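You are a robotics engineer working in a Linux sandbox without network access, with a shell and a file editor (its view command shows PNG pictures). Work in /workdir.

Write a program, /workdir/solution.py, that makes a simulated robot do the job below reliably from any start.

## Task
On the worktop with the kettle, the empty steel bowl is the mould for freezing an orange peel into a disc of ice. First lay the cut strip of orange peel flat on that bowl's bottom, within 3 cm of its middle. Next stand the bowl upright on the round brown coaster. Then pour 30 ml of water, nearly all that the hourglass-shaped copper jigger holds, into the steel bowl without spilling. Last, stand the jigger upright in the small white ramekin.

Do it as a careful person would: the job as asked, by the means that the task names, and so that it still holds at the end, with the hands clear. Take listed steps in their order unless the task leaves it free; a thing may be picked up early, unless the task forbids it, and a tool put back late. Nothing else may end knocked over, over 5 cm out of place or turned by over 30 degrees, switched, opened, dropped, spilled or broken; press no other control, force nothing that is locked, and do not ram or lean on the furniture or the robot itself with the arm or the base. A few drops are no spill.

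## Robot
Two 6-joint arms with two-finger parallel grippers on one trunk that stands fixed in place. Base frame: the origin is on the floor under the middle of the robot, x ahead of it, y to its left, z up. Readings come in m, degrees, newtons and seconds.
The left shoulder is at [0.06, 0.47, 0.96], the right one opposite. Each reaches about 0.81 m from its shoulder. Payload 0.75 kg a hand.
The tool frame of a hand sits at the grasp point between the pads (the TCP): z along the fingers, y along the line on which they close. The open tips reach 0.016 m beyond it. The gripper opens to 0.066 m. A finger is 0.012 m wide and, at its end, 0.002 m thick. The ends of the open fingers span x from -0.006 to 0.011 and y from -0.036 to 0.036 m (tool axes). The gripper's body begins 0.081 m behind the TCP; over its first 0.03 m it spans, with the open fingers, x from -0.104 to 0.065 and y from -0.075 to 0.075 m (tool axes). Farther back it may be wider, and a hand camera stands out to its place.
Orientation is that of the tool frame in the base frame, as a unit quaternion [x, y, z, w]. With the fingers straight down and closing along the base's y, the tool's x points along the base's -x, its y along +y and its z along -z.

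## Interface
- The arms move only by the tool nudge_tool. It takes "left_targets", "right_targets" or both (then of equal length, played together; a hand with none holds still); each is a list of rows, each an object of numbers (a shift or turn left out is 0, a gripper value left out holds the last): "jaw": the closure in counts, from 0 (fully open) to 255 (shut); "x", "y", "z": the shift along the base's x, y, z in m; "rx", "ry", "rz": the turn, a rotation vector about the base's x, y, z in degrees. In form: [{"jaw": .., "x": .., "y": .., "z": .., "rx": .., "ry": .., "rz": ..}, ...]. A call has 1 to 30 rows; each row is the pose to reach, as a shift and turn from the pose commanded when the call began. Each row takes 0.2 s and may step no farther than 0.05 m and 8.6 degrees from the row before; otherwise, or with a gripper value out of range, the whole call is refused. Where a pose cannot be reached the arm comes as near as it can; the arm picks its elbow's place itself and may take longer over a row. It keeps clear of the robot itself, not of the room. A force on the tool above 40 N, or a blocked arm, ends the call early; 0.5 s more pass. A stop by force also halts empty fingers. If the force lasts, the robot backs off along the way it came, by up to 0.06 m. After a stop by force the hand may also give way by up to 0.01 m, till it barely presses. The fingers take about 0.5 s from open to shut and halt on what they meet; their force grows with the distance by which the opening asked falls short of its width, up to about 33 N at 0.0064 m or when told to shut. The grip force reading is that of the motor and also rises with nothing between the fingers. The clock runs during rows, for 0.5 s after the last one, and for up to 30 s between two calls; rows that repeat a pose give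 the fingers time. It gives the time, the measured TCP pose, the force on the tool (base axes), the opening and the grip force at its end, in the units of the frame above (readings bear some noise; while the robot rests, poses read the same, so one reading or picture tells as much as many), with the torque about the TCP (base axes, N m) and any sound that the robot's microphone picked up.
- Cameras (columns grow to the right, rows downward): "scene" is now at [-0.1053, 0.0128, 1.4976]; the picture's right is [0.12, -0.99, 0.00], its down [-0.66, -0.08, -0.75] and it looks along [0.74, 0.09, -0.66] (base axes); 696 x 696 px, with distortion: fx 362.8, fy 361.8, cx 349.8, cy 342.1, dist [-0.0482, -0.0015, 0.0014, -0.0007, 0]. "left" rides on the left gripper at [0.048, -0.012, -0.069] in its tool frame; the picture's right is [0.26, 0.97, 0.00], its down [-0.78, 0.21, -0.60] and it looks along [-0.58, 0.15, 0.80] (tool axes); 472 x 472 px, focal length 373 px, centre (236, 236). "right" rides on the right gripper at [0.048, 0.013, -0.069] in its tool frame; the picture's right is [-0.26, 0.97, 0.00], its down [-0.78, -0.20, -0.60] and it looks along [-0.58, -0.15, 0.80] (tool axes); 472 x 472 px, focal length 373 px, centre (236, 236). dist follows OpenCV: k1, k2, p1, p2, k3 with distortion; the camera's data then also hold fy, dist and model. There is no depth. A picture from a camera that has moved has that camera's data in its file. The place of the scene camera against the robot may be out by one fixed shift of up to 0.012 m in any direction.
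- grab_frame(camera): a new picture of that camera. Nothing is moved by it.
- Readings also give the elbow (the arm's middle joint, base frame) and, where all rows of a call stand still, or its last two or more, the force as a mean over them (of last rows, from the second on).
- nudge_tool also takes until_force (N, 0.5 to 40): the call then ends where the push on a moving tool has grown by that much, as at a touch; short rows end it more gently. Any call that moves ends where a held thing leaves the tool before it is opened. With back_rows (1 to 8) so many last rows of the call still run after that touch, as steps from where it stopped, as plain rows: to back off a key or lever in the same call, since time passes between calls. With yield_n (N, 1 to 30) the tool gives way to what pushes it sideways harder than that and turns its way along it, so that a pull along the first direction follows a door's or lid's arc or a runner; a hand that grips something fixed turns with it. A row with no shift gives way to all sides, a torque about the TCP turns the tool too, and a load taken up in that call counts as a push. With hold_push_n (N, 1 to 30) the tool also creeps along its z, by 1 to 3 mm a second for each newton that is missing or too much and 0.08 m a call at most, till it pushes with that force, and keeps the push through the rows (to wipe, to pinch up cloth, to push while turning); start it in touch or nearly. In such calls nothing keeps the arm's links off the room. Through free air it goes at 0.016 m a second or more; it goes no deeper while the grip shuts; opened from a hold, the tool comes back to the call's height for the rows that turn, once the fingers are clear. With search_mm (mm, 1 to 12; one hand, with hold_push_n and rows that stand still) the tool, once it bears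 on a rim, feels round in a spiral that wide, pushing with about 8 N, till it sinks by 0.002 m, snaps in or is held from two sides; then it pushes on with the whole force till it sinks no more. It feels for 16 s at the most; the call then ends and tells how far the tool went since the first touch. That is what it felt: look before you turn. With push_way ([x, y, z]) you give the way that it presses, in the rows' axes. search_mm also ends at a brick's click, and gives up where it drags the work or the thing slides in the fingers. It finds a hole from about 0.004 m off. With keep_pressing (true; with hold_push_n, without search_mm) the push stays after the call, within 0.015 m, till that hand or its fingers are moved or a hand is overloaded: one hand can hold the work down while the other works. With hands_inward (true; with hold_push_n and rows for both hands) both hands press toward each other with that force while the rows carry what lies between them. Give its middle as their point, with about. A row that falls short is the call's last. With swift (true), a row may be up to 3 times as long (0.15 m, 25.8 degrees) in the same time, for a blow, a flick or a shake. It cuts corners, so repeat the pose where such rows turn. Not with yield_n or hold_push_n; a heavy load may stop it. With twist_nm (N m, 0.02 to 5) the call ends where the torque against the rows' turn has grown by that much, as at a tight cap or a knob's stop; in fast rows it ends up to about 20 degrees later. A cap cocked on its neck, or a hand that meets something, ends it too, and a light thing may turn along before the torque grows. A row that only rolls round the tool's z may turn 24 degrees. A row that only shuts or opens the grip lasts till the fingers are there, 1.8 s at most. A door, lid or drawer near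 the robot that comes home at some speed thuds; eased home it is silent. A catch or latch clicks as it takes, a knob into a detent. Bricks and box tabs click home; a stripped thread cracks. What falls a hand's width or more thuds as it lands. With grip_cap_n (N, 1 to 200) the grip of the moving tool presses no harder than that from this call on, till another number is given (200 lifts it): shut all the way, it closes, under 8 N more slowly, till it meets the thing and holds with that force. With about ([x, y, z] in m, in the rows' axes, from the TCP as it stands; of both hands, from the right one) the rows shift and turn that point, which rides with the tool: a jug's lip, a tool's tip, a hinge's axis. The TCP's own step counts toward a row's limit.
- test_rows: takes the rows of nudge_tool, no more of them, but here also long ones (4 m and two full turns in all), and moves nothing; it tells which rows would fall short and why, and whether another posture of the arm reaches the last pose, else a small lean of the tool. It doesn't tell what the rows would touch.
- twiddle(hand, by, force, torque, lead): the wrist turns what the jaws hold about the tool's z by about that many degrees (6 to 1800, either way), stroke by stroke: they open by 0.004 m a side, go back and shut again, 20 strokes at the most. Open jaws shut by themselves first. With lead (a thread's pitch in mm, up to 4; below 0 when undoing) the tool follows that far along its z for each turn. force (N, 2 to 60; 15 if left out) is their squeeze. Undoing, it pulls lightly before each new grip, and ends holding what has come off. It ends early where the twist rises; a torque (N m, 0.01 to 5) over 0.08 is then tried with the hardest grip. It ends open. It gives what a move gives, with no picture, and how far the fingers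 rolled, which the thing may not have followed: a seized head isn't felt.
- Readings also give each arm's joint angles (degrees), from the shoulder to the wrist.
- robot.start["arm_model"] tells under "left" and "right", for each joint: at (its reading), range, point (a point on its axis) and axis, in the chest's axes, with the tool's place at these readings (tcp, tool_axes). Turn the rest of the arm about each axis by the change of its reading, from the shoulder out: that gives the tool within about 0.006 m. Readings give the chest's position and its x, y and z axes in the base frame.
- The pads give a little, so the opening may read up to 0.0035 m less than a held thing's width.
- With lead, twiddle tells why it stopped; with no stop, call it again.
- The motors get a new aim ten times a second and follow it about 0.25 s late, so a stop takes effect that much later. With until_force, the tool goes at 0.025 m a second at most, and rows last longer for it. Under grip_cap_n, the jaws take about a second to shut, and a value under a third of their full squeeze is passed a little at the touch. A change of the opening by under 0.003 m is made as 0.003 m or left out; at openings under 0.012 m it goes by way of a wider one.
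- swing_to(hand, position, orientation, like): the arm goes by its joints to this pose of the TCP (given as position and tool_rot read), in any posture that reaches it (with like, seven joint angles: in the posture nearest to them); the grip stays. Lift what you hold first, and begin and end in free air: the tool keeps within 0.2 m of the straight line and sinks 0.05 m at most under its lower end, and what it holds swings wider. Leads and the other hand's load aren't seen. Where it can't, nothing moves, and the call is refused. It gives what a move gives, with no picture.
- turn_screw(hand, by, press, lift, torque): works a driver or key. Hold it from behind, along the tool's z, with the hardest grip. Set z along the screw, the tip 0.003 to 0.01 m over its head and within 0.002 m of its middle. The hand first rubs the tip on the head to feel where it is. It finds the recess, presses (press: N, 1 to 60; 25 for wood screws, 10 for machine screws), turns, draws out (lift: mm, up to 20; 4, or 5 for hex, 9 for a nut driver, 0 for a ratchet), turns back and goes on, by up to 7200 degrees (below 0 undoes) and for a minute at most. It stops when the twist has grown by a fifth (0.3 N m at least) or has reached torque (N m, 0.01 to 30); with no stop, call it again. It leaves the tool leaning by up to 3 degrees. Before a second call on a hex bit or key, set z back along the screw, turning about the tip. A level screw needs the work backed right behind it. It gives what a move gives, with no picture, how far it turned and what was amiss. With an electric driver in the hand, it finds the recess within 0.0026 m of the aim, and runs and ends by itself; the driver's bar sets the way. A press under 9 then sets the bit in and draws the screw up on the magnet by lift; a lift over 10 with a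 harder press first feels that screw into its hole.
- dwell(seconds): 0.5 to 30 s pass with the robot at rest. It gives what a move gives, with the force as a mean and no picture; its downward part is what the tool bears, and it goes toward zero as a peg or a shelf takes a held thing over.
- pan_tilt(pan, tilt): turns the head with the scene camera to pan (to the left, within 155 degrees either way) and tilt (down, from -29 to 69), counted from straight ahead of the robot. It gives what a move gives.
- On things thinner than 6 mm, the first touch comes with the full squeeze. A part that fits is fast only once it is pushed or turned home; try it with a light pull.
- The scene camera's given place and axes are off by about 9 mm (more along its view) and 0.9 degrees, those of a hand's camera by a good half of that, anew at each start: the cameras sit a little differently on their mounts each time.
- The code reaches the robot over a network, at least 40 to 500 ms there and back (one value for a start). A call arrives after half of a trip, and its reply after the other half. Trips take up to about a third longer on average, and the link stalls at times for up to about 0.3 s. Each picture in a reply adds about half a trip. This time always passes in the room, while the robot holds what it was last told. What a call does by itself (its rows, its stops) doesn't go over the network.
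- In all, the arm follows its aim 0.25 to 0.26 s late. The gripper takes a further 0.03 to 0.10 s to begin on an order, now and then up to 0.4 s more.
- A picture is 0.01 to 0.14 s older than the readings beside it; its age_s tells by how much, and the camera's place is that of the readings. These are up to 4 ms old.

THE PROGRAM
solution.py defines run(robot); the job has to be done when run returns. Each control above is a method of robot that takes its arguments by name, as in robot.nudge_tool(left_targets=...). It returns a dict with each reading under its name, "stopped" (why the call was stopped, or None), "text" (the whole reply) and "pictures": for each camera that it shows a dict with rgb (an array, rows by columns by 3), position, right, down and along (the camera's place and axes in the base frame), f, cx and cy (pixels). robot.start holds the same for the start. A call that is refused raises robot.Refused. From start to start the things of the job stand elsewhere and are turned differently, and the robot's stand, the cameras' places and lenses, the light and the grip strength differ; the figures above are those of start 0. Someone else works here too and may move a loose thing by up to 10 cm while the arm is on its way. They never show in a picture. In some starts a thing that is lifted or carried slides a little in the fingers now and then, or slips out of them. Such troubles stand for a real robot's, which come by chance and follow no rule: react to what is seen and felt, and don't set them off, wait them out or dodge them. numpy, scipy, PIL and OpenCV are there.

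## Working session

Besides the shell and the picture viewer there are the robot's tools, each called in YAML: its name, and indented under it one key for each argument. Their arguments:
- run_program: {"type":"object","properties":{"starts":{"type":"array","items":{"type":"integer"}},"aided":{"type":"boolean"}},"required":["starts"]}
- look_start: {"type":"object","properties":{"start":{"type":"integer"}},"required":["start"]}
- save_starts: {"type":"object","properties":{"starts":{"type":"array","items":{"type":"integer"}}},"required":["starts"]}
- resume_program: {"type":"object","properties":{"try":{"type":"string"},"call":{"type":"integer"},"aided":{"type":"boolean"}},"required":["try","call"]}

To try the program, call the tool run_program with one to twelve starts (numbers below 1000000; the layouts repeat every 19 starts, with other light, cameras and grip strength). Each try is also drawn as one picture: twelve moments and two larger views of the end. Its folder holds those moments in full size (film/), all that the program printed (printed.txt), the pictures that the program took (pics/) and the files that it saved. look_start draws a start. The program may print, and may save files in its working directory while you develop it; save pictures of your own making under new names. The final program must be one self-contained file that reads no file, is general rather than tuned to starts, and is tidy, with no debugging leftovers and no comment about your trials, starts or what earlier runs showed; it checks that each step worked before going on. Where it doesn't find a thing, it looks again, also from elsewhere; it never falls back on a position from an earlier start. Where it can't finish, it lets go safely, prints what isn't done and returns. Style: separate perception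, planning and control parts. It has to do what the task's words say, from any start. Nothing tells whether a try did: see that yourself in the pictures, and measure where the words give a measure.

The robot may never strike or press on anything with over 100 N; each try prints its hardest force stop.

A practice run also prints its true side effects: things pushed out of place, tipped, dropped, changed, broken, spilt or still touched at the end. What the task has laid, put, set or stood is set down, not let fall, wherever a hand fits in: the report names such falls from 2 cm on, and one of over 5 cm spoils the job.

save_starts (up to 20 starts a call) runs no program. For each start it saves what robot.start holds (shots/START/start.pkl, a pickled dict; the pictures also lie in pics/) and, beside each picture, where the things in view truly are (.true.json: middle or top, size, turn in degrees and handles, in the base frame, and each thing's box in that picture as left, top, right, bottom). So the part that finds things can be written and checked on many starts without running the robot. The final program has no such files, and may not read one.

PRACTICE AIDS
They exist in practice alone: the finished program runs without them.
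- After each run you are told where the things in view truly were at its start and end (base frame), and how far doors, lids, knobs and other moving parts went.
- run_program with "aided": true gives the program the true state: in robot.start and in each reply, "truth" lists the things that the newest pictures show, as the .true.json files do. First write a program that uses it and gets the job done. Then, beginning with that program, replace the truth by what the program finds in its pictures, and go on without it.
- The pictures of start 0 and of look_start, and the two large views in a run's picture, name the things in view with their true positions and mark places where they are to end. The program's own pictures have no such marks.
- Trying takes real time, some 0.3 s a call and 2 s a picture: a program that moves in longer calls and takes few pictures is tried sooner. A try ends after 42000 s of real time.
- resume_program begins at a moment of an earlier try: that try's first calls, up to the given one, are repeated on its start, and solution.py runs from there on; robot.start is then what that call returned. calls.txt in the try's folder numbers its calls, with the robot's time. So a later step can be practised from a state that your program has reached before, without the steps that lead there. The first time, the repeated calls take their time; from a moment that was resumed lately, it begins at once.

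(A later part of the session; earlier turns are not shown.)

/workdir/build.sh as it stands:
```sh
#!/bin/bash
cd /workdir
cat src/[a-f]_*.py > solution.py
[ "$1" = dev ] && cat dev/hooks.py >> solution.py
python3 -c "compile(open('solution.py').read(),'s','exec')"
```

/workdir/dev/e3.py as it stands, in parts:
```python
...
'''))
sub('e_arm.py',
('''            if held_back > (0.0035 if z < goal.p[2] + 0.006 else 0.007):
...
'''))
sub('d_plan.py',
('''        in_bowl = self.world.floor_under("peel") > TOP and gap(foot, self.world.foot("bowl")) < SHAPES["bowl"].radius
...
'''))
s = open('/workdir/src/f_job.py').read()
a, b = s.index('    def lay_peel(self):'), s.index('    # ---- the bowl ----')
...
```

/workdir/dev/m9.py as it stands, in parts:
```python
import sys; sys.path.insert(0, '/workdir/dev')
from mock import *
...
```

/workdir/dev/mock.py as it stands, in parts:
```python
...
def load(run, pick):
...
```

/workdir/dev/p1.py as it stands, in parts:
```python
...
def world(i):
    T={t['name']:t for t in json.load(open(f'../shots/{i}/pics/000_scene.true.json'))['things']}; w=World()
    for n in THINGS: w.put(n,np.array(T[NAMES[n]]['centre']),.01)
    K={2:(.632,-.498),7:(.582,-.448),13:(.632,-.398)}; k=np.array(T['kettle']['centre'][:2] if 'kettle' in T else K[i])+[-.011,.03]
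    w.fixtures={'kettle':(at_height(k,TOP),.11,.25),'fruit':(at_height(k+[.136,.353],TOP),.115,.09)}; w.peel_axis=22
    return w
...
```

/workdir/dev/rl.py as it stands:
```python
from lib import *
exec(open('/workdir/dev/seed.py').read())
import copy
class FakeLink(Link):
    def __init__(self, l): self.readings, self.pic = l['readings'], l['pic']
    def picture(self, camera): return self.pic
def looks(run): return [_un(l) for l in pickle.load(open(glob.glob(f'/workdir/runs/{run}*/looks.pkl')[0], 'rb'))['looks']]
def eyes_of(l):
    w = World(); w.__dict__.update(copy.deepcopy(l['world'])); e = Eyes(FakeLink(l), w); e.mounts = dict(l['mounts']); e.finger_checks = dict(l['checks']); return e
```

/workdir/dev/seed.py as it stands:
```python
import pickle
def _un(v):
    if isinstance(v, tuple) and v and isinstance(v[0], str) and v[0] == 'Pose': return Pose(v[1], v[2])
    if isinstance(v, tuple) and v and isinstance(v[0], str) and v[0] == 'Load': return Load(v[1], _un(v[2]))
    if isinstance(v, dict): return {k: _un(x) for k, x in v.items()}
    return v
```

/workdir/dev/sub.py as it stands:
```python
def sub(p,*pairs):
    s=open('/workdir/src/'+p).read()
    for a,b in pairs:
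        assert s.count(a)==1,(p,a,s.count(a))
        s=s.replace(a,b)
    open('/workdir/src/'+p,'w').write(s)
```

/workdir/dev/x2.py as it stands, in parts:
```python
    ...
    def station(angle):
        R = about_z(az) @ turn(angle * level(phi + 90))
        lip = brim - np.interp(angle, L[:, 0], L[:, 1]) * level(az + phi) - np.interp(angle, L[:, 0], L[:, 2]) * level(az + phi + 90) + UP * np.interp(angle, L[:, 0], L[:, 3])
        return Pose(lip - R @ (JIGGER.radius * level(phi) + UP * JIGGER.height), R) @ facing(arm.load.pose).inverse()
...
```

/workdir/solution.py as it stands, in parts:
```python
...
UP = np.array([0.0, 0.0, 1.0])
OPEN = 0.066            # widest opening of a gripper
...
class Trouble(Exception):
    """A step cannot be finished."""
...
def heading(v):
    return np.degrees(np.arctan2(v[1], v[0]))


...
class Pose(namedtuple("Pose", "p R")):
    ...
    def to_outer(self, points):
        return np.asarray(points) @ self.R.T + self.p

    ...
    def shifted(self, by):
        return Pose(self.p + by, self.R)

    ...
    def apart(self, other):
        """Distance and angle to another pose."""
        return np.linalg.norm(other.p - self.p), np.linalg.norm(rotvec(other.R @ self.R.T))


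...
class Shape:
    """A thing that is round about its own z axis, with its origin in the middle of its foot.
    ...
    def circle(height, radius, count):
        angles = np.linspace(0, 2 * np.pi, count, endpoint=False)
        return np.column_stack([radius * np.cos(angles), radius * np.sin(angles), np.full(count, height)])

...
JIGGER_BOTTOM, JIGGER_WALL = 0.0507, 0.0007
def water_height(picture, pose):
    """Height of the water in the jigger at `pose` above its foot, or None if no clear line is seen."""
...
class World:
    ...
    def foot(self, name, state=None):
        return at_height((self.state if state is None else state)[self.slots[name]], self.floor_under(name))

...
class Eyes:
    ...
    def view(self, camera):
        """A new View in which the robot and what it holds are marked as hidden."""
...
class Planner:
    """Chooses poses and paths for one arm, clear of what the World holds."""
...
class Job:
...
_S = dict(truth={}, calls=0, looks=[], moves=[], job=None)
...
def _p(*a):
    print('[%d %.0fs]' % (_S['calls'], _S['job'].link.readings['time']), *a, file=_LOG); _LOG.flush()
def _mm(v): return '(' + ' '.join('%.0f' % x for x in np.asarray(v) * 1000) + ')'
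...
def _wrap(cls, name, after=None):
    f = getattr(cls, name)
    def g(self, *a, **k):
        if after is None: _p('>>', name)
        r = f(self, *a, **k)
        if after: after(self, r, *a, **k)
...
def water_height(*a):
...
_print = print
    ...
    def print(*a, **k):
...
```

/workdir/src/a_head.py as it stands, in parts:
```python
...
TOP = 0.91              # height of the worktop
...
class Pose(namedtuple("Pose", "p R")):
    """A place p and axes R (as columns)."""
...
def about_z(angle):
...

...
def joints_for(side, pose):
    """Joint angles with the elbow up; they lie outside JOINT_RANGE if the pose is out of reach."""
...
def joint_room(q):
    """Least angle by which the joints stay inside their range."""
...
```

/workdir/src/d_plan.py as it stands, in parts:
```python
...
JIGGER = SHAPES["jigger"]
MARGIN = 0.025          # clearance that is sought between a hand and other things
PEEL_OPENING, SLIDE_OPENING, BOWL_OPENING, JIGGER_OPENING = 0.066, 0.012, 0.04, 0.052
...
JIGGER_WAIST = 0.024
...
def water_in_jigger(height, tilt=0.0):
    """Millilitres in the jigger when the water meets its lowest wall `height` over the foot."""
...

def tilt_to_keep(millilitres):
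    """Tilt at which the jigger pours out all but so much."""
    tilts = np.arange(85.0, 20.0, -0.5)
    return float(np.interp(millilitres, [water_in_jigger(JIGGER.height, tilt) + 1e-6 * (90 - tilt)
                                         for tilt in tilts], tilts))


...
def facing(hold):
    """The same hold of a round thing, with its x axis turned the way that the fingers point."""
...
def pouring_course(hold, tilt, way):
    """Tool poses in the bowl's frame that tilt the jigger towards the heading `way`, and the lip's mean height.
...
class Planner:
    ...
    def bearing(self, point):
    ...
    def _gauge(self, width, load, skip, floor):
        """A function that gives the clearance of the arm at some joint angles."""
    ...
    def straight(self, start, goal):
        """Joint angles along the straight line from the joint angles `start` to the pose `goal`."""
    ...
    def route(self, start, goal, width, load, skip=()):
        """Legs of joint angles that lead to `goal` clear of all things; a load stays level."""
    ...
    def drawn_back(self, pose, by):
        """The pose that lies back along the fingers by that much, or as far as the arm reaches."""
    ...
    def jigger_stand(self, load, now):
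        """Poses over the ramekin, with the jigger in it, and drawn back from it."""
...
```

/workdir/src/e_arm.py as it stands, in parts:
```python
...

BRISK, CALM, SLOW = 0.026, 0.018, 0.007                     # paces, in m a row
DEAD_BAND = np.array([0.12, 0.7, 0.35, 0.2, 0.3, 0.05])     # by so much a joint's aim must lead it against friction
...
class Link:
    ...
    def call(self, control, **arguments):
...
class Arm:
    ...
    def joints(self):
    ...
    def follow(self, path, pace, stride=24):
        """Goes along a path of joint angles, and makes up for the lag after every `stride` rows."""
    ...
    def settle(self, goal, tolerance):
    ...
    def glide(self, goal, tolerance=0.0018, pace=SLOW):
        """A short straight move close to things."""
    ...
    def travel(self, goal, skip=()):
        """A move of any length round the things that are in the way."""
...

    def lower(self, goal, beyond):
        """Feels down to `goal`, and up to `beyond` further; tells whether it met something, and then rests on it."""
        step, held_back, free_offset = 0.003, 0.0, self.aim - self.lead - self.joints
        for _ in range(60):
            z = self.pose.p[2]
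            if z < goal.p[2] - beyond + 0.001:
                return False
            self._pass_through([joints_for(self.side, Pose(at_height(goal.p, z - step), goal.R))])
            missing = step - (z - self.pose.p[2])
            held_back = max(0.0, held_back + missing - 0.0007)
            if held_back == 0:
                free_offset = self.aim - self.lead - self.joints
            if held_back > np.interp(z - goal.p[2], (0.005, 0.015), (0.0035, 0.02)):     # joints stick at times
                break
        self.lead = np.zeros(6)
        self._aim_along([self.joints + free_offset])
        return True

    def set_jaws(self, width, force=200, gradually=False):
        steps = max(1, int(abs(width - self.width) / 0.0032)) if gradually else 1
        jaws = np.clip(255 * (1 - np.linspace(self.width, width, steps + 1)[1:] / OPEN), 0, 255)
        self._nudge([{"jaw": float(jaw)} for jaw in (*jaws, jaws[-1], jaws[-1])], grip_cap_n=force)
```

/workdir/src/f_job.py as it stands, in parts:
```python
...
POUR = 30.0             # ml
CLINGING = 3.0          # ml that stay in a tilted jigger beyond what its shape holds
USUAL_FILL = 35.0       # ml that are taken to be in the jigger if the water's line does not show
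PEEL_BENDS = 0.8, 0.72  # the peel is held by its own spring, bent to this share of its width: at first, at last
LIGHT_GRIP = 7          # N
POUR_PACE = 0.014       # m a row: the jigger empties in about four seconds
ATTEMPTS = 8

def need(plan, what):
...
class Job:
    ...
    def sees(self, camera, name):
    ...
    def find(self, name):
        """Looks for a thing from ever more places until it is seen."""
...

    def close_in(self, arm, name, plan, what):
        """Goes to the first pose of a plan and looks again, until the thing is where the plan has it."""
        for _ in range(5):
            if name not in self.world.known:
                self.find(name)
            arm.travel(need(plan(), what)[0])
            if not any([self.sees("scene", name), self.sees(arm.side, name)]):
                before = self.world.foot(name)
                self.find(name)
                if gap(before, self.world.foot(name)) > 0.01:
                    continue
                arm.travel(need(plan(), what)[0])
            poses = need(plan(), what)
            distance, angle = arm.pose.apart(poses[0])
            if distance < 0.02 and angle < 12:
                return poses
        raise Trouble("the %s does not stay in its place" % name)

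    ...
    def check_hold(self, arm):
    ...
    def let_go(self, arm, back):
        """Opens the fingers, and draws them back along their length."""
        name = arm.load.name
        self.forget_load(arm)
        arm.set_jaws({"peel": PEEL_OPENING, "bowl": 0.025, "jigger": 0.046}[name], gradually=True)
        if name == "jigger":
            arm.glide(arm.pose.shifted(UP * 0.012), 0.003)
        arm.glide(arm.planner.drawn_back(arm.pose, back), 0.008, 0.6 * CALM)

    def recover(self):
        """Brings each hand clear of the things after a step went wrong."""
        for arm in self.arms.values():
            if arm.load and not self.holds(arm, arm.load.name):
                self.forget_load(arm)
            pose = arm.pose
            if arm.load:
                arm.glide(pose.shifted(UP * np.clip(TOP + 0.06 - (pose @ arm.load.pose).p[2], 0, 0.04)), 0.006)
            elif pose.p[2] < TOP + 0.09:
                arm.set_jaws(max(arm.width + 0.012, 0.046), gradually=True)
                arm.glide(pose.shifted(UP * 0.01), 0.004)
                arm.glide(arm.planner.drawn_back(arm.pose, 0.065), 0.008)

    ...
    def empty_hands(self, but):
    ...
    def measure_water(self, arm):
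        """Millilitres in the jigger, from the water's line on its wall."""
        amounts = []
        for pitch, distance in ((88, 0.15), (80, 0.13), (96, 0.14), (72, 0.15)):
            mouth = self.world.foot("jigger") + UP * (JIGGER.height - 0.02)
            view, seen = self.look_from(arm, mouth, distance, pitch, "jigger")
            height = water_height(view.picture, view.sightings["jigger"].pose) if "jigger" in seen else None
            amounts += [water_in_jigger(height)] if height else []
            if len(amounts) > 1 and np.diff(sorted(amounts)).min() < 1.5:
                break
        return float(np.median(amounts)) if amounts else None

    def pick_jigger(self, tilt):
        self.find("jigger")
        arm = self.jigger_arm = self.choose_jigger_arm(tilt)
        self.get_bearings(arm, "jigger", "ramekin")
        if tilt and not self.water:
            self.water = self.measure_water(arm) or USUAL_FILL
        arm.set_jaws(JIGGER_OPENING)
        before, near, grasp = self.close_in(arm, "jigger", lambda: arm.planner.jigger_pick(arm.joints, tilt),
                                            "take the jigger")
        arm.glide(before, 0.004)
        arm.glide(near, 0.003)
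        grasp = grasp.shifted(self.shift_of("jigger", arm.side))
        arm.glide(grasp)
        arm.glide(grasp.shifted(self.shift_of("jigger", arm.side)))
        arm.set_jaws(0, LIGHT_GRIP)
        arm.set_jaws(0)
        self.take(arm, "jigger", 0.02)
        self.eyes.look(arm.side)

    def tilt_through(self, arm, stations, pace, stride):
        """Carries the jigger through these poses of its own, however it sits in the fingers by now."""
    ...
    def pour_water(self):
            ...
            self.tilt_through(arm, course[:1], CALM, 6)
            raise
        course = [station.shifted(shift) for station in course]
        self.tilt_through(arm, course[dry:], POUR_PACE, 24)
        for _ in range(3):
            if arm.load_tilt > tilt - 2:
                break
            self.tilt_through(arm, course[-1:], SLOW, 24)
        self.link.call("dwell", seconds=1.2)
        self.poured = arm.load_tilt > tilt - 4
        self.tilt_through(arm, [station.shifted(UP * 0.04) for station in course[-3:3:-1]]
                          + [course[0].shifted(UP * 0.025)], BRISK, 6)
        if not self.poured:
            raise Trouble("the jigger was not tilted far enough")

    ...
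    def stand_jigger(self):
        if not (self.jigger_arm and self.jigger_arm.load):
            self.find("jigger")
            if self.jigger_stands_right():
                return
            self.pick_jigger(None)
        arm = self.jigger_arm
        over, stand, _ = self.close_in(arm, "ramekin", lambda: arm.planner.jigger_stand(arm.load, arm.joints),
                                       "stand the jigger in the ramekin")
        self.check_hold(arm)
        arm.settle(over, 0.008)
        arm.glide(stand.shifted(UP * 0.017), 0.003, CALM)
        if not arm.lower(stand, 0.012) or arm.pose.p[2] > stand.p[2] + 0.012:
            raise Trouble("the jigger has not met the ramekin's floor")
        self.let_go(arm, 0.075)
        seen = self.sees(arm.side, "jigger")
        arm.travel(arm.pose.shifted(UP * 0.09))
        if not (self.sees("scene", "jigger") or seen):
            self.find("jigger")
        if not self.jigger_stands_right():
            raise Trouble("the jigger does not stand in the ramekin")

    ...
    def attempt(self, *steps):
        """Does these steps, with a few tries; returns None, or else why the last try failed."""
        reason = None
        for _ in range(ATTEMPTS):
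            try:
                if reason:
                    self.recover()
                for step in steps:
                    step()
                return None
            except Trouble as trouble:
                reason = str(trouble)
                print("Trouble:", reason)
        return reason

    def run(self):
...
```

```bash
cd /workdir; grep -n -A60 ">> pour_water" runs/035_start4/dev.txt | tail -5 | cut -c1-150; echo; sed -n '/LIPS/,$p' runs/035_start4/dev.txt | cut -c1-210; echo; sed -n '/LIPS/,$p' runs/035_start13/dev.txt | cut -c1-210; cat dev/sub.py
```

```text
126-[165 181s] >> let_go
127-[165 181s]    put jigger [ 0.517 -0.129  0.921] was None
128-[166 183s]    jaws (0.046,) 0.0458 0.1
129-[168 186s]    glide right [ 0.519 -0.128  0.987] err (1 -1 -1) 0.4
130-[170 188s]    glide right [ 0.462 -0.15   1.029] err (-1 -1 2) 0.4

[143 159s] LIPS (-12 9 169) (-12 9 162) (-12 9 143) (-12 9 124) (-12 9 110) (-12 9 102) (-12 9 93) (-12 9 86) heading -35 peel (7 367 -6) 68.0
[144 159s] snap {'name': 'orange peel', 'centre': [0.462, 0.021, 0.924], 'corners': [[0.477, -0.008, 0.927], [0.474, 0.05, 0.926], [0.442, 0.039, 0.927], [0.456, -0.009, 0.924]], 'top_z': 0.929} {'name': 'steel
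[148 166s] tilt_through 0.026 took 5.3 tilt 0.5
[149 166s] snap {'name': 'orange peel', 'centre': [0.462, 0.021, 0.924], 'corners': [[0.476, -0.009, 0.928], [0.475, 0.05, 0.926], [0.443, 0.04, 0.927], [0.455, -0.009, 0.925]], 'top_z': 0.929} {'name': 'steel 
[149 166s] >> stand_jigger
[155 174s]    travel right [ 0.518 -0.127  1.038] err (-0 0 5) q [ 43.  13.  92. -40.  28.  51.]
[156 174s] look scene ('ramekin',) b(7 -9) r(1 -7) | held tilt 0.7 true 3 err (1 -6 1) | b:0.54/0.91/1.00 r:0.32/0.78/0.61
[157 174s] look right ('ramekin',)  | d(0 0 1)(0.1 -0.1 0.1) je(-0.0 0.2 -0.2 -2.3 1.3 2.7) | held tilt 0.4 true 3 err (0 -6 2) | rW:0.06/0.42/0.15
[158 176s]    glide right [ 0.518 -0.128  0.99 ] err (-0 -0 -2) 0.2
[165 181s]    lower True err (1 -1 3)
[165 181s] >> let_go
[165 181s]    put jigger [ 0.517 -0.129  0.921] was None
[166 183s]    jaws (0.046,) 0.0458 0.1
[168 186s]    glide right [ 0.519 -0.128  0.987] err (1 -1 -1) 0.4
[170 188s]    glide right [ 0.462 -0.15   1.029] err (-1 -1 2) 0.4
[171 188s] look right ('jigger',) j(-1 -5) | d(-0 -0 -1)(-0.1 0.1 0.0) je(-0.0 0.2 -0.1 -2.2 1.4 2.6) | j:0.42/0.86/0.67 r:0.07/0.38/0.22
[172 190s]    travel right [ 0.46  -0.151  1.12 ] err (-1 3 -1) q [ 47.   0.  94. -35.  39.  44.]
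[173 190s] look scene ('jigger',) b(7 -8) j(0 -6) r(1 -7) | j:0.32/0.64/0.78 b:0.56/0.92/1.00 r:0.21/0.59/0.72
[173 190s] END of job
[174 192s]    jaws (0.066,) 0.0659 0.1
[176 195s]    travel right [ 0.415 -0.036  1.009] err (-1 -1 -2) q [51. 31. 56.  0. 78.  1.]
[177 195s] look right () b(7 -8) | d(3 -2 1)(-0.1 -0.5 -0.5) je(-0.2 0.2 -0.2 -2.7 1.3 3.0) | b:0.45/0.89/0.66 r:-
[178 195s] snap {'name': 'orange peel', 'centre': [0.462, 0.021, 0.924], 'corners': [[0.476, -0.009, 0.928], [0.476, 0.05, 0.926], [0.443, 0.04, 0.927], [0.454, -0.009, 0.925]], 'top_z': 0.929} {'name': 'steel 
[178 195s] PRINT Done.

[149 221s] LIPS (-13 6 161) (-13 6 142) (-13 6 124) (-13 6 108) (-13 6 100) (-13 6 92) (-13 6 84) heading -20 peel (1 0 3) -70.0
[150 221s] snap {'name': 'orange peel', 'centre': [0.432, 0.006, 0.924], 'corners': [[0.454, -0.009, 0.927], [0.432, 0.036, 0.925], [0.412, 0.032, 0.928], [0.425, -0.025, 0.926]], 'top_z': 0.929} {'name': 'stee
[154 229s] tilt_through 0.026 took 6.2 tilt 1.2
[155 229s] snap {'name': 'orange peel', 'centre': [0.432, 0.006, 0.924], 'corners': [[0.454, -0.01, 0.927], [0.433, 0.036, 0.925], [0.412, 0.033, 0.928], [0.424, -0.025, 0.926]], 'top_z': 0.929} {'name': 'steel
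[155 229s] >> stand_jigger
[160 238s]    travel right [ 0.581 -0.086  1.038] err (1 0 4) q [ 42.  28.  70. -34.  32.  41.]
[161 238s] look scene ('ramekin',) p(-2 -5) b(-1 -4) r(-1 -4) | held tilt 0.3 true 2 err (0 -4 -1) | b:0.58/0.92/1.00 r:0.31/0.76/0.57
[162 238s] look right ('ramekin',)  | d(1 0 1)(-0.1 -0.3 0.2) je(-0.1 -0.2 0.0 -0.9 0.5 -0.5) | held tilt 1.6 true 2 err (0 -4 3) | rW:0.05/0.26/0.46
[163 242s]    glide right [ 0.582 -0.086  0.989] err (-0 1 0) 0.2
[171 250s]    lower True err (1 -0 0)
[171 250s] >> let_go
[171 250s]    put jigger [ 0.581 -0.087  0.918] was None
[172 253s]    jaws (0.046,) 0.0462 0.1
[174 255s]    glide right [ 0.582 -0.086  0.983] err (1 -1 -2) 0.5
[176 258s]    glide right [ 0.523 -0.109  1.021] err (-0 -1 2) 0.4
[177 258s] look right ('jigger',) j(1 -3) r(-1 -4) | d(-0 -0 -0)(0.1 0.1 -0.0) je(-0.1 -0.2 0.1 -0.7 0.5 -0.4) | j:0.38/0.76/0.78 r:0.12/0.35/0.46
[178 261s]    travel right [ 0.523 -0.11   1.113] err (-2 2 -3) q [ 45.  14.  80. -35.  37.  43.]
[179 261s] look scene ('jigger',) p(-2 -5) b(-1 -4) j(1 -4) r(-1 -4) | b:0.61/0.94/1.00 j:0.26/0.70/0.75 r:0.20/0.53/0.64
[179 261s] END of job
[180 263s]    jaws (0.066,) 0.066 0.1
[182 268s]    travel right [ 0.386 -0.033  1.019] err (-0 -2 -3) q [53. 39. 40. -0. 97.  2.]
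[183 268s] look right () p(-1 -4) b(-1 -3) | d(-2 -1 1)(-0.3 0.3 0.3) je(0.1 -0.2 0.0 -0.7 1.1 -0.6) | b:0.47/0.87/0.69
[184 268s] snap {'name': 'orange peel', 'centre': [0.432, 0.006, 0.924], 'corners': [[0.454, -0.009, 0.927], [0.433, 0.036, 0.925], [0.412, 0.032, 0.928], [0.424, -0.025, 0.926]], 'top_z': 0.929} {'name': 'stee
[184 268s] PRINT Done.
def sub(p,*pairs):
    s=open('/workdir/src/'+p).read()
    for a,b in pairs:
        assert s.count(a)==1,(p,a,s.count(a))
        s=s.replace(a,b)
    open('/workdir/src/'+p,'w').write(s)
```

```bash
cd /workdir/dev; cat > /tmp/e.py <<'EOF'
import sys; sys.path.insert(0,'/workdir/dev')
from sub import sub
sub('d_plan.py',
('''def tilt_to_keep(millilitres):''',
'''def water_line(millilitres):
    """Height over the foot up to which so much water fills the upright jigger."""
    heights = np.linspace(JIGGER_BOTTOM, JIGGER.height, 40)
    return float(np.interp(millilitres, [water_in_jigger(height) for height in heights], heights))


def tilt_to_keep(millilitres):'''))
sub('e_arm.py',
('BRISK, CALM, SLOW = 0.026, 0.018, 0.007                     # paces, in m a row',
 'QUICK, BRISK, CALM, SLOW = 0.036, 0.026, 0.018, 0.007       # paces, in m a row'),
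('''    def lower(self, goal, beyond):''',
'''    def sweep(self, poses, pace):
        """Straight moves through these poses, without a stop."""
        path = [self.joints]
        for pose in poses:
            path.extend(self.planner.straight(path[-1], pose)[1:])
        self.follow(np.array(path), pace)

    def dash(self, goal):
        """Like travel, in one go and less exactly, for a hand that has nothing to spill."""
        self.follow(np.vstack(self.planner.route(self.joints, goal, self.width, self.load)), QUICK)

    def lower(self, goal, beyond):'''),
('''    def set_jaws(self, width, force=200, gradually=False):
        steps = max(1, int(abs(width - self.width) / 0.0032)) if gradually else 1
''','''    def set_jaws(self, width, force=200, step=OPEN):
        steps = max(1, int(abs(width - self.width) / step))
'''))
sub('f_job.py',
('''CLINGING = 3.0          # ml that stay in a tilted jigger beyond what its shape holds
USUAL_FILL = 35.0       # ml that are taken to be in the jigger if the water's line does not show
''','''CLINGING = 3.5          # ml that stay in a tilted jigger beyond what its shape holds
FILLS = POUR / np.array([1, 0.82, 0.7])     # ml of which POUR is "nearly all": the least, the likeliest, the most
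'''),
('''            arm.travel(need(plan(), what)[0])
            if not any(''','''            if not arm.is_near(need(plan(), what)[0]):
                arm.travel(plan().poses[0])
            if not any('''),
('''            distance, angle = arm.pose.apart(poses[0])
            if distance < 0.02 and angle < 12:
                return poses
''','''            if arm.is_near(poses[0]):
                return poses
'''),
('''        arm.set_jaws({"peel": PEEL_OPENING, "bowl": 0.025, "jigger": 0.046}[name], gradually=True)
        if name == "jigger":
            arm.glide(arm.pose.shifted(UP * 0.012), 0.003)
        arm.glide(arm.planner.drawn_back(arm.pose, back), 0.008, 0.6 * CALM)
''','''        if name == "jigger":
            arm.set_jaws(0.048, step=0.0055)
            raised = arm.pose.shifted(UP * 0.012)
            clear = arm.planner.drawn_back(raised, back)
            arm.sweep([raised, clear, clear.shifted(UP * 0.02)], CALM)
        else:
            arm.set_jaws(PEEL_OPENING if name == "peel" else 0.025, step=GENTLY)
            arm.glide(arm.planner.drawn_back(arm.pose, back), 0.008, 0.6 * CALM)
'''),
('arm.set_jaws(max(arm.width + 0.012, 0.046), gradually=True)', 'arm.set_jaws(max(arm.width + 0.012, 0.046), step=GENTLY)'),
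('LIGHT_GRIP = 7          # N\n', 'LIGHT_GRIP = 7          # N\nGENTLY = 0.0032         # m a row by which the fingers let go\n'),
('''        for pitch, distance in ((88, 0.15), (80, 0.13), (96, 0.14), (72, 0.15)):''',
 '''        lowest, highest = water_line(FILLS[0]), water_line(FILLS[-1])
        for pitch, distance in ((88, 0.15), (80, 0.13), (96, 0.14), (72, 0.15), (84, 0.17)):'''),
('''            height = water_height(view.picture, view.sightings["jigger"].pose) if "jigger" in seen else None
''','''            height = "jigger" in seen and water_height(view.picture, view.sightings["jigger"].pose, lowest, highest)
'''),
('''        return float(np.median(amounts)) if amounts else None
''','''        return float(np.median(amounts if len(amounts) > 1 else amounts + [FILLS[1]]))
'''),
('self.water = self.measure_water(arm) or USUAL_FILL', 'self.water = self.measure_water(arm)'),
('''        self.link.call("dwell", seconds=1.2)
        self.poured = arm.load_tilt > tilt - 4
        self.tilt_through(arm, [station.shifted(UP * 0.04) for station in course[-3:3:-1]]
                          + [course[0].shifted(UP * 0.025)], BRISK, 6)
''','''        self.link.call("dwell", seconds=0.5)
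        self.poured = arm.load_tilt > tilt - 4
        self.tilt_through(arm, [station.shifted(UP * 0.035) for station in course[-3:3:-1]]
                          + [course[0].shifted(UP * 0.02)], QUICK, 24)
'''),
('''        over, stand, _ = self.close_in(arm, "ramekin", lambda: arm.planner.jigger_stand(arm.load, arm.joints),
                                       "stand the jigger in the ramekin")
        self.check_hold(arm)
        arm.settle(over, 0.008)
        arm.glide(stand.shifted(UP * 0.017), 0.003, CALM)
        if not arm.lower(stand, 0.012) or arm.pose.p[2] > stand.p[2] + 0.012:
            raise Trouble("the jigger has not met the ramekin's floor")
        self.let_go(arm, 0.075)
        seen = self.sees(arm.side, "jigger")
        arm.travel(arm.pose.shifted(UP * 0.09))
        if not (self.sees("scene", "jigger") or seen):
            self.find("jigger")
''','''        over, stand, _ = self.close_in(arm, "ramekin", lambda: arm.planner.jigger_stand(arm.load, arm.joints),
                                       "stand the jigger in the ramekin", arm.dash)
        self.check_hold(arm)
        arm.sweep([over.shifted(UP * -0.01), stand.shifted(UP * 0.015)], CALM)
        arm.settle(stand.shifted(UP * 0.015), 0.006)
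        arm.sweep([stand], SLOW)
        if arm.pose.p[2] > stand.p[2] + 0.01:
            raise Trouble("the jigger has not gone down to the ramekin's floor")
        self.let_go(arm, 0.075)
        if not self.sees(arm.side, "jigger"):
            self.find("jigger")
'''),
('''    def close_in(self, arm, name, plan, what):
        """Goes to the first pose of a plan and looks again, until the thing is where the plan has it."""
''','''    def close_in(self, arm, name, plan, what, go=None):
        """Goes to the first pose of a plan and looks again, until the thing is where the plan has it."""
        go = go or arm.travel
'''),
('''            if not arm.is_near(need(plan(), what)[0]):
                arm.travel(plan().poses[0])
''','''            go(need(plan(), what)[0])
'''),
('''            if arm.is_near(poses[0]):
                return poses
''','''            distance, angle = arm.pose.apart(poses[0])
            if distance < 0.02 and angle < 12:
                return poses
'''),
)
EOF
python3 /tmp/e.py; cd /workdir; ./build.sh; python3 - <<'EOF'
G={}; exec(open('/workdir/solution.py').read(),G)
print(G['FILLS'], [G['water_line'](v) for v in G['FILLS']], [ (w, round(G['tilt_to_keep'](max(w-33.5,0.1)),1)) for w in (33,34,35,36,37,38,39,41)])
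EOF
grep -h "WATER\|water height" runs/035_*/dev.txt | cut -c1-80 | tr '\n' ';'
```

```text
[30.         36.58536585 42.85714286] [0.09827790220117823, 0.10441888406541047, 0.10970312303280541] [(33, 80.0), (34, 79.0), (35, 77.3), (36, 76.0), (37, 74.9), (38, 73.8), (39, 72.8), (41, 71.0)]
[161 175s]    water height 0.11425000000000002;[164 178s]    water height 0.10675000000000001;[170 185s]    water height None;[170 185s] WATER 44.10592098941996;[108 148s]    water height 0.10475000000000001;[111 151s]    water height 0.10450000000000001;[111 151s] WATER 36.873170900274985;[110 161s]    water height 0.10450000000000001;[113 166s]    water height 0.10400000000000001;[113 166s] WATER 36.41967257646624;[109 129s]    water height 0.10600000000000001;[112 132s]    water height 0.10500000000000001;[112 132s] WATER 37.79385009702281;[100 150s]    water height 0.10600000000000001;[103 154s]    water height 0.10500000000000001;[103 154s] WATER 37.79385009702281;[115 157s]    water height 0.10375000000000001;[118 160s]    water height 0.10525000000000001;[121 163s]    water height 0.10550000000000001;[121 163s] WATER 37.67583383920082;[105 117s]    water height 0.10300000000000001;[108 119s]    water height 0.10525000000000001;[112 123s]    water height 0.10475000000000001;[112 123s] WATER 36.98714688426204;[106 119s]    water height 0.10800000000000001;[110 122s]    water height 0.10500000000000001;[114 126s]    water height 0.10625000000000001;[117 130s]    water height 0.10400000000000001;[117 130s] WATER 38.02786849458033;[104 122s]    water height 0.10600000000000001;[107 124s]    water height 0.10500000000000001;[107 124s] WATER 37.79385009702281;[113 151s]    water height 0.10400000000000001;[116 155s]    water height 0.10425000000000001;[116 155s] WATER 36.30609799990094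;[127 148s]    water height 0.11500000000000002;[130 151s]    water height 0.10625000000000001;[133 153s]    water height 0.10550000000000001;[133 153s] WATER 38.83983390588546;
```

```bash
cd /workdir/dev; python3 - <<'EOF'
from sub import sub
sub('f_job.py', ('arm.sweep([raised, clear, clear.shifted(UP * 0.02)], CALM)', 'arm.sweep([raised, clear, clear.shifted(UP * 0.07)], CALM)'))
EOF
cat > x10.py <<'EOF'

CAL = {344.6, 384.9}
_run0 = run
_pw, _sj = Job.pour_water, Job.stand_jigger
_shots = []
_wrap(Arm, 'sweep', lambda s, r, poses, *a, **k: _p('   sweep', s.side, poses[-1].p.round(3), 'err', _mm(s.pose.p - poses[-1].p), s.link.readings[s.side + '_ft_force']))
_wrap(Arm, 'dash', lambda s, r, goal, *a, **k: _p('   dash', s.side, goal.p.round(3), 'err', _mm(s.pose.p - goal.p)))
_tt = Job.tilt_through
def _tt2(job, arm, stations, pace, stride):
    t = job.link.readings['time']; r = _tt(job, arm, stations, pace, stride)
    _p('tilt_through', pace, 'took %.1f' % (job.link.readings['time'] - t), 'tilt %.1f' % arm.load_tilt)
    if pace == POUR_PACE:
        _S['t0'] = job.link.readings['time']; b = job.world.foot('bowl')
        lips = [s.to_outer(Shape.circle(JIGGER.height, JIGGER.radius, 36)) for s in stations]
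        _p('LIPS', ' '.join(_mm(l[l[:, 2].argmin()] - b) for l in lips), 'heading %.0f' % heading(stations[-1].R[:, 2]), 'peel', _mm(job.world.foot('peel') - b), job.world.peel_axis)
    return r
Job.tilt_through = _tt2
def _sj2(job):
    _sj(job); _print('ending took %.1f' % (job.link.readings['time'] - _S['t0']))
Job.stand_jigger = _sj2
def run(robot):
    f = robot.start['pictures']['scene']['f']
    if any(abs(f - c) < 0.3 for c in CAL):
        _print('calibration: pours on the coaster')
        Job.lay_peel = Job.stand_bowl = lambda job: None
        Job.bowl_stands_right = lambda job, *a: True
        Job.peel_lies_right = lambda job, *a: True
        Job.shift_of_ = Job.shift_of
        Job.shift_of = lambda job, name, *c: np.zeros(3) if name == 'bowl' else job.shift_of_(name, *c)
        pour = Planner.pour
        def pour2(self, load, now, tilt):
            w = self.world; keep = w.state.copy(); w.state[w.slots['bowl']] = w.state[w.slots['coaster']]
            try: return pour(self, load, now, tilt)
            finally: w.state = keep
        Planner.pour = pour2
    _run0(robot)
EOF
cat > m10.py <<'EOF'
import sys; sys.path.insert(0, '/workdir/dev')
from mock import *
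for run in ('035_start4', '035_start13', '035_start0', '035_start16', '035_start6', '035_start9', '035_start2', '035_start1','035_start5','035_start8','035_start14'):
    G, Robot = load(run, lambda L: [l for l in L if any(x and x.name == 'jigger' for x in l['world']['loads'].values())][0])
    G['DEAD_BAND'] = np.zeros(6); r = Robot(); job = G['_S']['job'] = G['Job'](r)
    job.eyes.look = lambda *a: (None, set(G['THINGS']))
    try:
        job.pour_water(); job.stand_jigger()
    except Exception as e:
        import traceback; print(run, 'EXC', traceback.format_exc()[-600:])
    print(run, job.jigger_arm.side)
print(open('dev.txt').read())
EOF
cd ..; ./build.sh dev; cat dev/x10.py >> solution.py; python3 dev/m10.py 2>&1 | cut -c1-200
```

```text
ending took 13.3
035_start4 right
ending took 13.1
035_start13 right
ending took 13.5
035_start0 right
ending took 13.3
035_start16 right
ending took 13.5
035_start6 right
035_start9 EXC Traceback (most recent call last):
  File "/workdir/dev/m10.py", line 8, in <module>
    job.pour_water(); job.stand_jigger()
    ~~~~~~~~~~~~~~^^
  File "<string>", line 1945, in g
  File "<string>", line 1806, in pour_water
  File "<string>", line 1540, in close_in
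  File "<string>", line 1448, in need
sol.Trouble: there is no reachable and clear pose to pour

035_start9 right
ending took 13.7
035_start2 right
ending took 13.1
035_start1 right
ending took 13.5
035_start5 right
ending took 14.5
035_start8 right
ending took 13.5
035_start14 right
[0 157s] >> pour_water
[3 161s]    travel right [ 0.457 -0.037  1.008] err (-0 0 0) q [ 38.  21.  90.  63.  35. -80.]
[5 164s] tilt_through 0.018 took 3.4 tilt 25.0
[6 169s] tilt_through 0.014 took 4.8 tilt 74.9
[6 169s] LIPS (4 -11 169) (4 -11 161) (4 -11 143) (4 -11 124) (4 -11 108) (4 -11 100) (4 -11 93) (4 -11 85) heading 104 peel (-0 3 3) 24.0
[8 174s] tilt_through 0.036 took 4.2 tilt 0.0
[8 174s] >> stand_jigger
[9 176s]    dash right [ 0.582 -0.091  1.038] err (-0 0 -0)
[10 177s]    sweep right [ 0.582 -0.091  0.988] err (-0 0 0) [5.4, 2.6, -7.4]
[11 178s]    sweep right [ 0.582 -0.091  0.973] err (-0 0 0) [5.4, 2.6, -7.4]
[11 178s] >> let_go
[11 178s]    put jigger [ 0.581 -0.093  0.918] was None
[12 180s]    jaws (0.048,) 0.048 30.4
[13 183s]    sweep right [ 0.55  -0.146  1.095] err (-0 0 -0) [5.4, 2.6, -7.4]
```

```bash
cd /workdir; cat dev/t10.py; cat > /tmp/m.py <<'EOF'
import sys; sys.path.insert(0, '/workdir/dev')
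from mock import *
G, Robot = load('035_start9', lambda L: [l for l in L if any(x and x.name == 'jigger' for x in l['world']['loads'].values())][0])
globals().update({k:v for k,v in G.items() if not k.startswith('__') and k not in ('run',)})
job = G['_S']['job'] = G['Job'](Robot()); arm = job.jigger_arm; w = job.world
print(arm.side, {n: w.foot(n).round(3) for n in w.known}, w.fixtures)
hold = facing(arm.load.pose); print(hold.p, hold.R.round(2), arm.joints.round())
aim = w.foot('bowl'); pl = arm.planner; cl = pl._gauge(JIGGER_WAIST, arm.load, ('bowl','jigger'), TOP-MARGIN)
rows=[]
for way in (30,45,60,75,90,-30,-45,-60,-75,-90):
    course, fall = pouring_course(hold, 75, way)
    for swing in range(-96,97,8):
        fr = Pose(aim, about_z(pl.bearing(aim)+swing)); J = np.array([joints_for(arm.side, fr@t) for t in course])
        room = joint_room(J)
        if room>-6: rows.append((way, swing, round(room,1), round(np.abs(np.diff(J,axis=0)).max()), round(min(cl(q) for q in J),3), J.min(0).round(), J.max(0).round()))
for r in rows: print(r)
EOF
python3 /tmp/m.py
```

```text
from rl import *
from rl import _un
import time
np.set_printoptions(suppress=True, precision=0, linewidth=200)
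for f in sorted(glob.glob('../runs/035*')+glob.glob('../runs/029_start19[7]')+glob.glob('../runs/029_start20[01]')+glob.glob('../runs/026*')):
    L = [_un(l) for l in pickle.load(open(f + '/looks.pkl', 'rb'))['looks']]
    l = [l for l in L if l['wanted']==('jigger',) and l['camera']=='scene' and l['call']>60]
    if not l: continue
    l = l[0]
    e = eyes_of(l); w = e.world; out = f[-7:] + ' '
    for side in ('right', 'left'):
        P = Planner(w, side); t = time.time(); plan = P.jigger_pick(e.true_joints(side), 75)
        if not plan: out += ' | %s none' % side; continue
        load = Load('jigger', hold_for(plan.poses[-1], w.foot('jigger'))); t1 = time.time(); pour = P.pour(load, joints_for(side, plan.poses[-1]), 75); t2 = time.time()
        q = np.array([joints_for(side, p) for p in pour.poses]); J = [p @ facing(load.pose) for p in pour.poses]
        lips = [s.to_outer(Shape.circle(JIGGER.height, JIGGER.radius, 36))[:, 2].min() - w.foot('bowl')[2] for s in J]
        way = heading(J[-1].R[:, 2]) - heading(pour.poses[0].R[:, 2])
        out += ' | %s cost %.0f pitch %.0f way %.0f q3 %.0f room %.0f lips %s t %.1f %.1f' % (side, plan.cost, -np.degrees(np.arcsin(plan.poses[-1].R[2, 2])), way, q[:, 2].min(), joint_room(q), np.array(lips[6::2]) * 1000, t1 - t, t2 - t1)
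    print(out)
right {'coaster': array([0.508, 0.105, 0.91 ]), 'bowl': array([0.507, 0.103, 0.916]), 'ramekin': array([ 0.479, -0.101,  0.91 ]), 'peel': array([0.516, 0.113, 0.919])} {'kettle': (array([ 0.58418807, -0.3232925 ,  0.91655902]), 0.11, 0.25), 'fruit': (array([0.71439648, 0.02597566, 0.91      ]), 0.115, 0.09)}
[4.75333062e-02 9.31172246e-05 3.22130360e-02] [[-0.61 -0.   -0.79]
 [-0.    1.   -0.  ]
 [ 0.79 -0.   -0.61]] [ 66.  11. 105. -59.  31.  77.]
```

```bash
cd /workdir/dev; timeout 550 python3 t10.py 2>&1 | cut -c1-220
```

```text
tart101  | right cost 33 pitch 32 way -75 q3 41 room 13 lips [161. 123. 109. 103.] t 1.0 0.2 | left none
tart116  | right cost 24 pitch 32 way 30 q3 51 room 22 lips [161. 124.  99.  85.] t 0.6 0.1 | left none
tart197  | right cost 26 pitch 38 way -60 q3 54 room 13 lips [161. 124. 100.  85.] t 0.9 0.1 | left none
tart200  | right cost 29 pitch 32 way -75 q3 51 room 15 lips [161. 123. 109. 103.] t 0.9 0.2 | left none
tart201  | right cost 34 pitch 26 way -75 q3 44 room 12 lips [161. 123. 106. 104.] t 1.0 0.2 | left none
_start0  | right cost 33 pitch 26 way -75 q3 49 room 10 lips [161. 123. 106. 104.] t 1.0 0.1 | left none
_start1  | right none | left cost 25 pitch 32 way 60 q3 91 room 13 lips [161. 124. 100.  84.] t 0.6 0.1
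start13  | right cost 24 pitch 38 way -45 q3 66 room 17 lips [161. 123. 100.  85.] t 0.5 0.1 | left none
start14  | right cost 26 pitch 32 way 30 q3 52 room 24 lips [161. 124.  99.  85.] t 0.6 0.1 | left none
start16  | right cost 25 pitch 38 way 30 q3 59 room 15 lips [161. 124.  99.  84.] t 0.7 0.1 | left cost 30 pitch 32 way 60 q3 101 room 12 lips [161. 124. 100.  84.] t 0.6 0.1
_start2  | right cost 24 pitch 32 way 45 q3 65 room 13 lips [161. 123. 100.  85.] t 0.7 0.1 | left none
_start3  | right cost 29 pitch 26 way -75 q3 51 room 10 lips [161. 123. 106. 104.] t 1.0 0.2 | left none
_start4  | right cost 26 pitch 38 way -45 q3 54 room 26 lips [161. 123. 100.  85.] t 0.7 0.1 | left none
_start5  | right cost 24 pitch 32 way -30 q3 72 room 11 lips [161. 124.  99.  85.] t 0.6 0.1 | left none
_start6  | right cost 32 pitch 32 way -75 q3 43 room 14 lips [161. 123. 109. 103.] t 1.0 0.1 | left none
_start8  | right cost 28 pitch 32 way -60 q3 58 room 17 lips [161. 124. 100.  84.] t 0.9 0.1 | left none
_start9  | right cost 37 pitch 26 way -75 q3 42 room 8 lips [161. 123. 106. 104.] t 1.0 0.1 | left cost 23 pitch 38 way -30 q3 54 room 15 lips [161. 124.  99.  84.] t 0.5 0.1
```

```bash
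cd /workdir/dev; python3 - <<'EOF'
from sub import sub
sub('f_job.py', ('''        reason = None
        for _ in range(ATTEMPTS):
            try:
                if reason:
                    self.recover()
                for step in steps:
                    step()
                return None
            except Trouble as trouble:
                reason = str(trouble)
                print("Trouble:", reason)
        return reason
''', '''        reasons = []
        for _ in range(ATTEMPTS):
            try:
                if reasons:
                    self.recover()
                if len(reasons) > 1 and reasons[-1] == reasons[-2]:     # a new hold may do better
                    self.empty_hands(but=None)
                for step in steps:
                    step()
                return None
            except Trouble as trouble:
                reasons.append(str(trouble))
                print("Trouble:", trouble)
        return reasons[-1]
'''))
EOF
sed -i 's/< 0.3 for c in CAL/< 0.06 for c in CAL/' x10.py; cd ..; ./build.sh dev; cat dev/x10.py >> solution.py; python3 dev/m10.py 2>&1 | grep -c "ending took"; python3 -c "
import pickle
for s in (2,8): print(pickle.load(open('/workdir/shots/%d/start.pkl'%s,'rb'))['pictures']['scene']['f'])"
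```

```text
10
344.6
384.9
```

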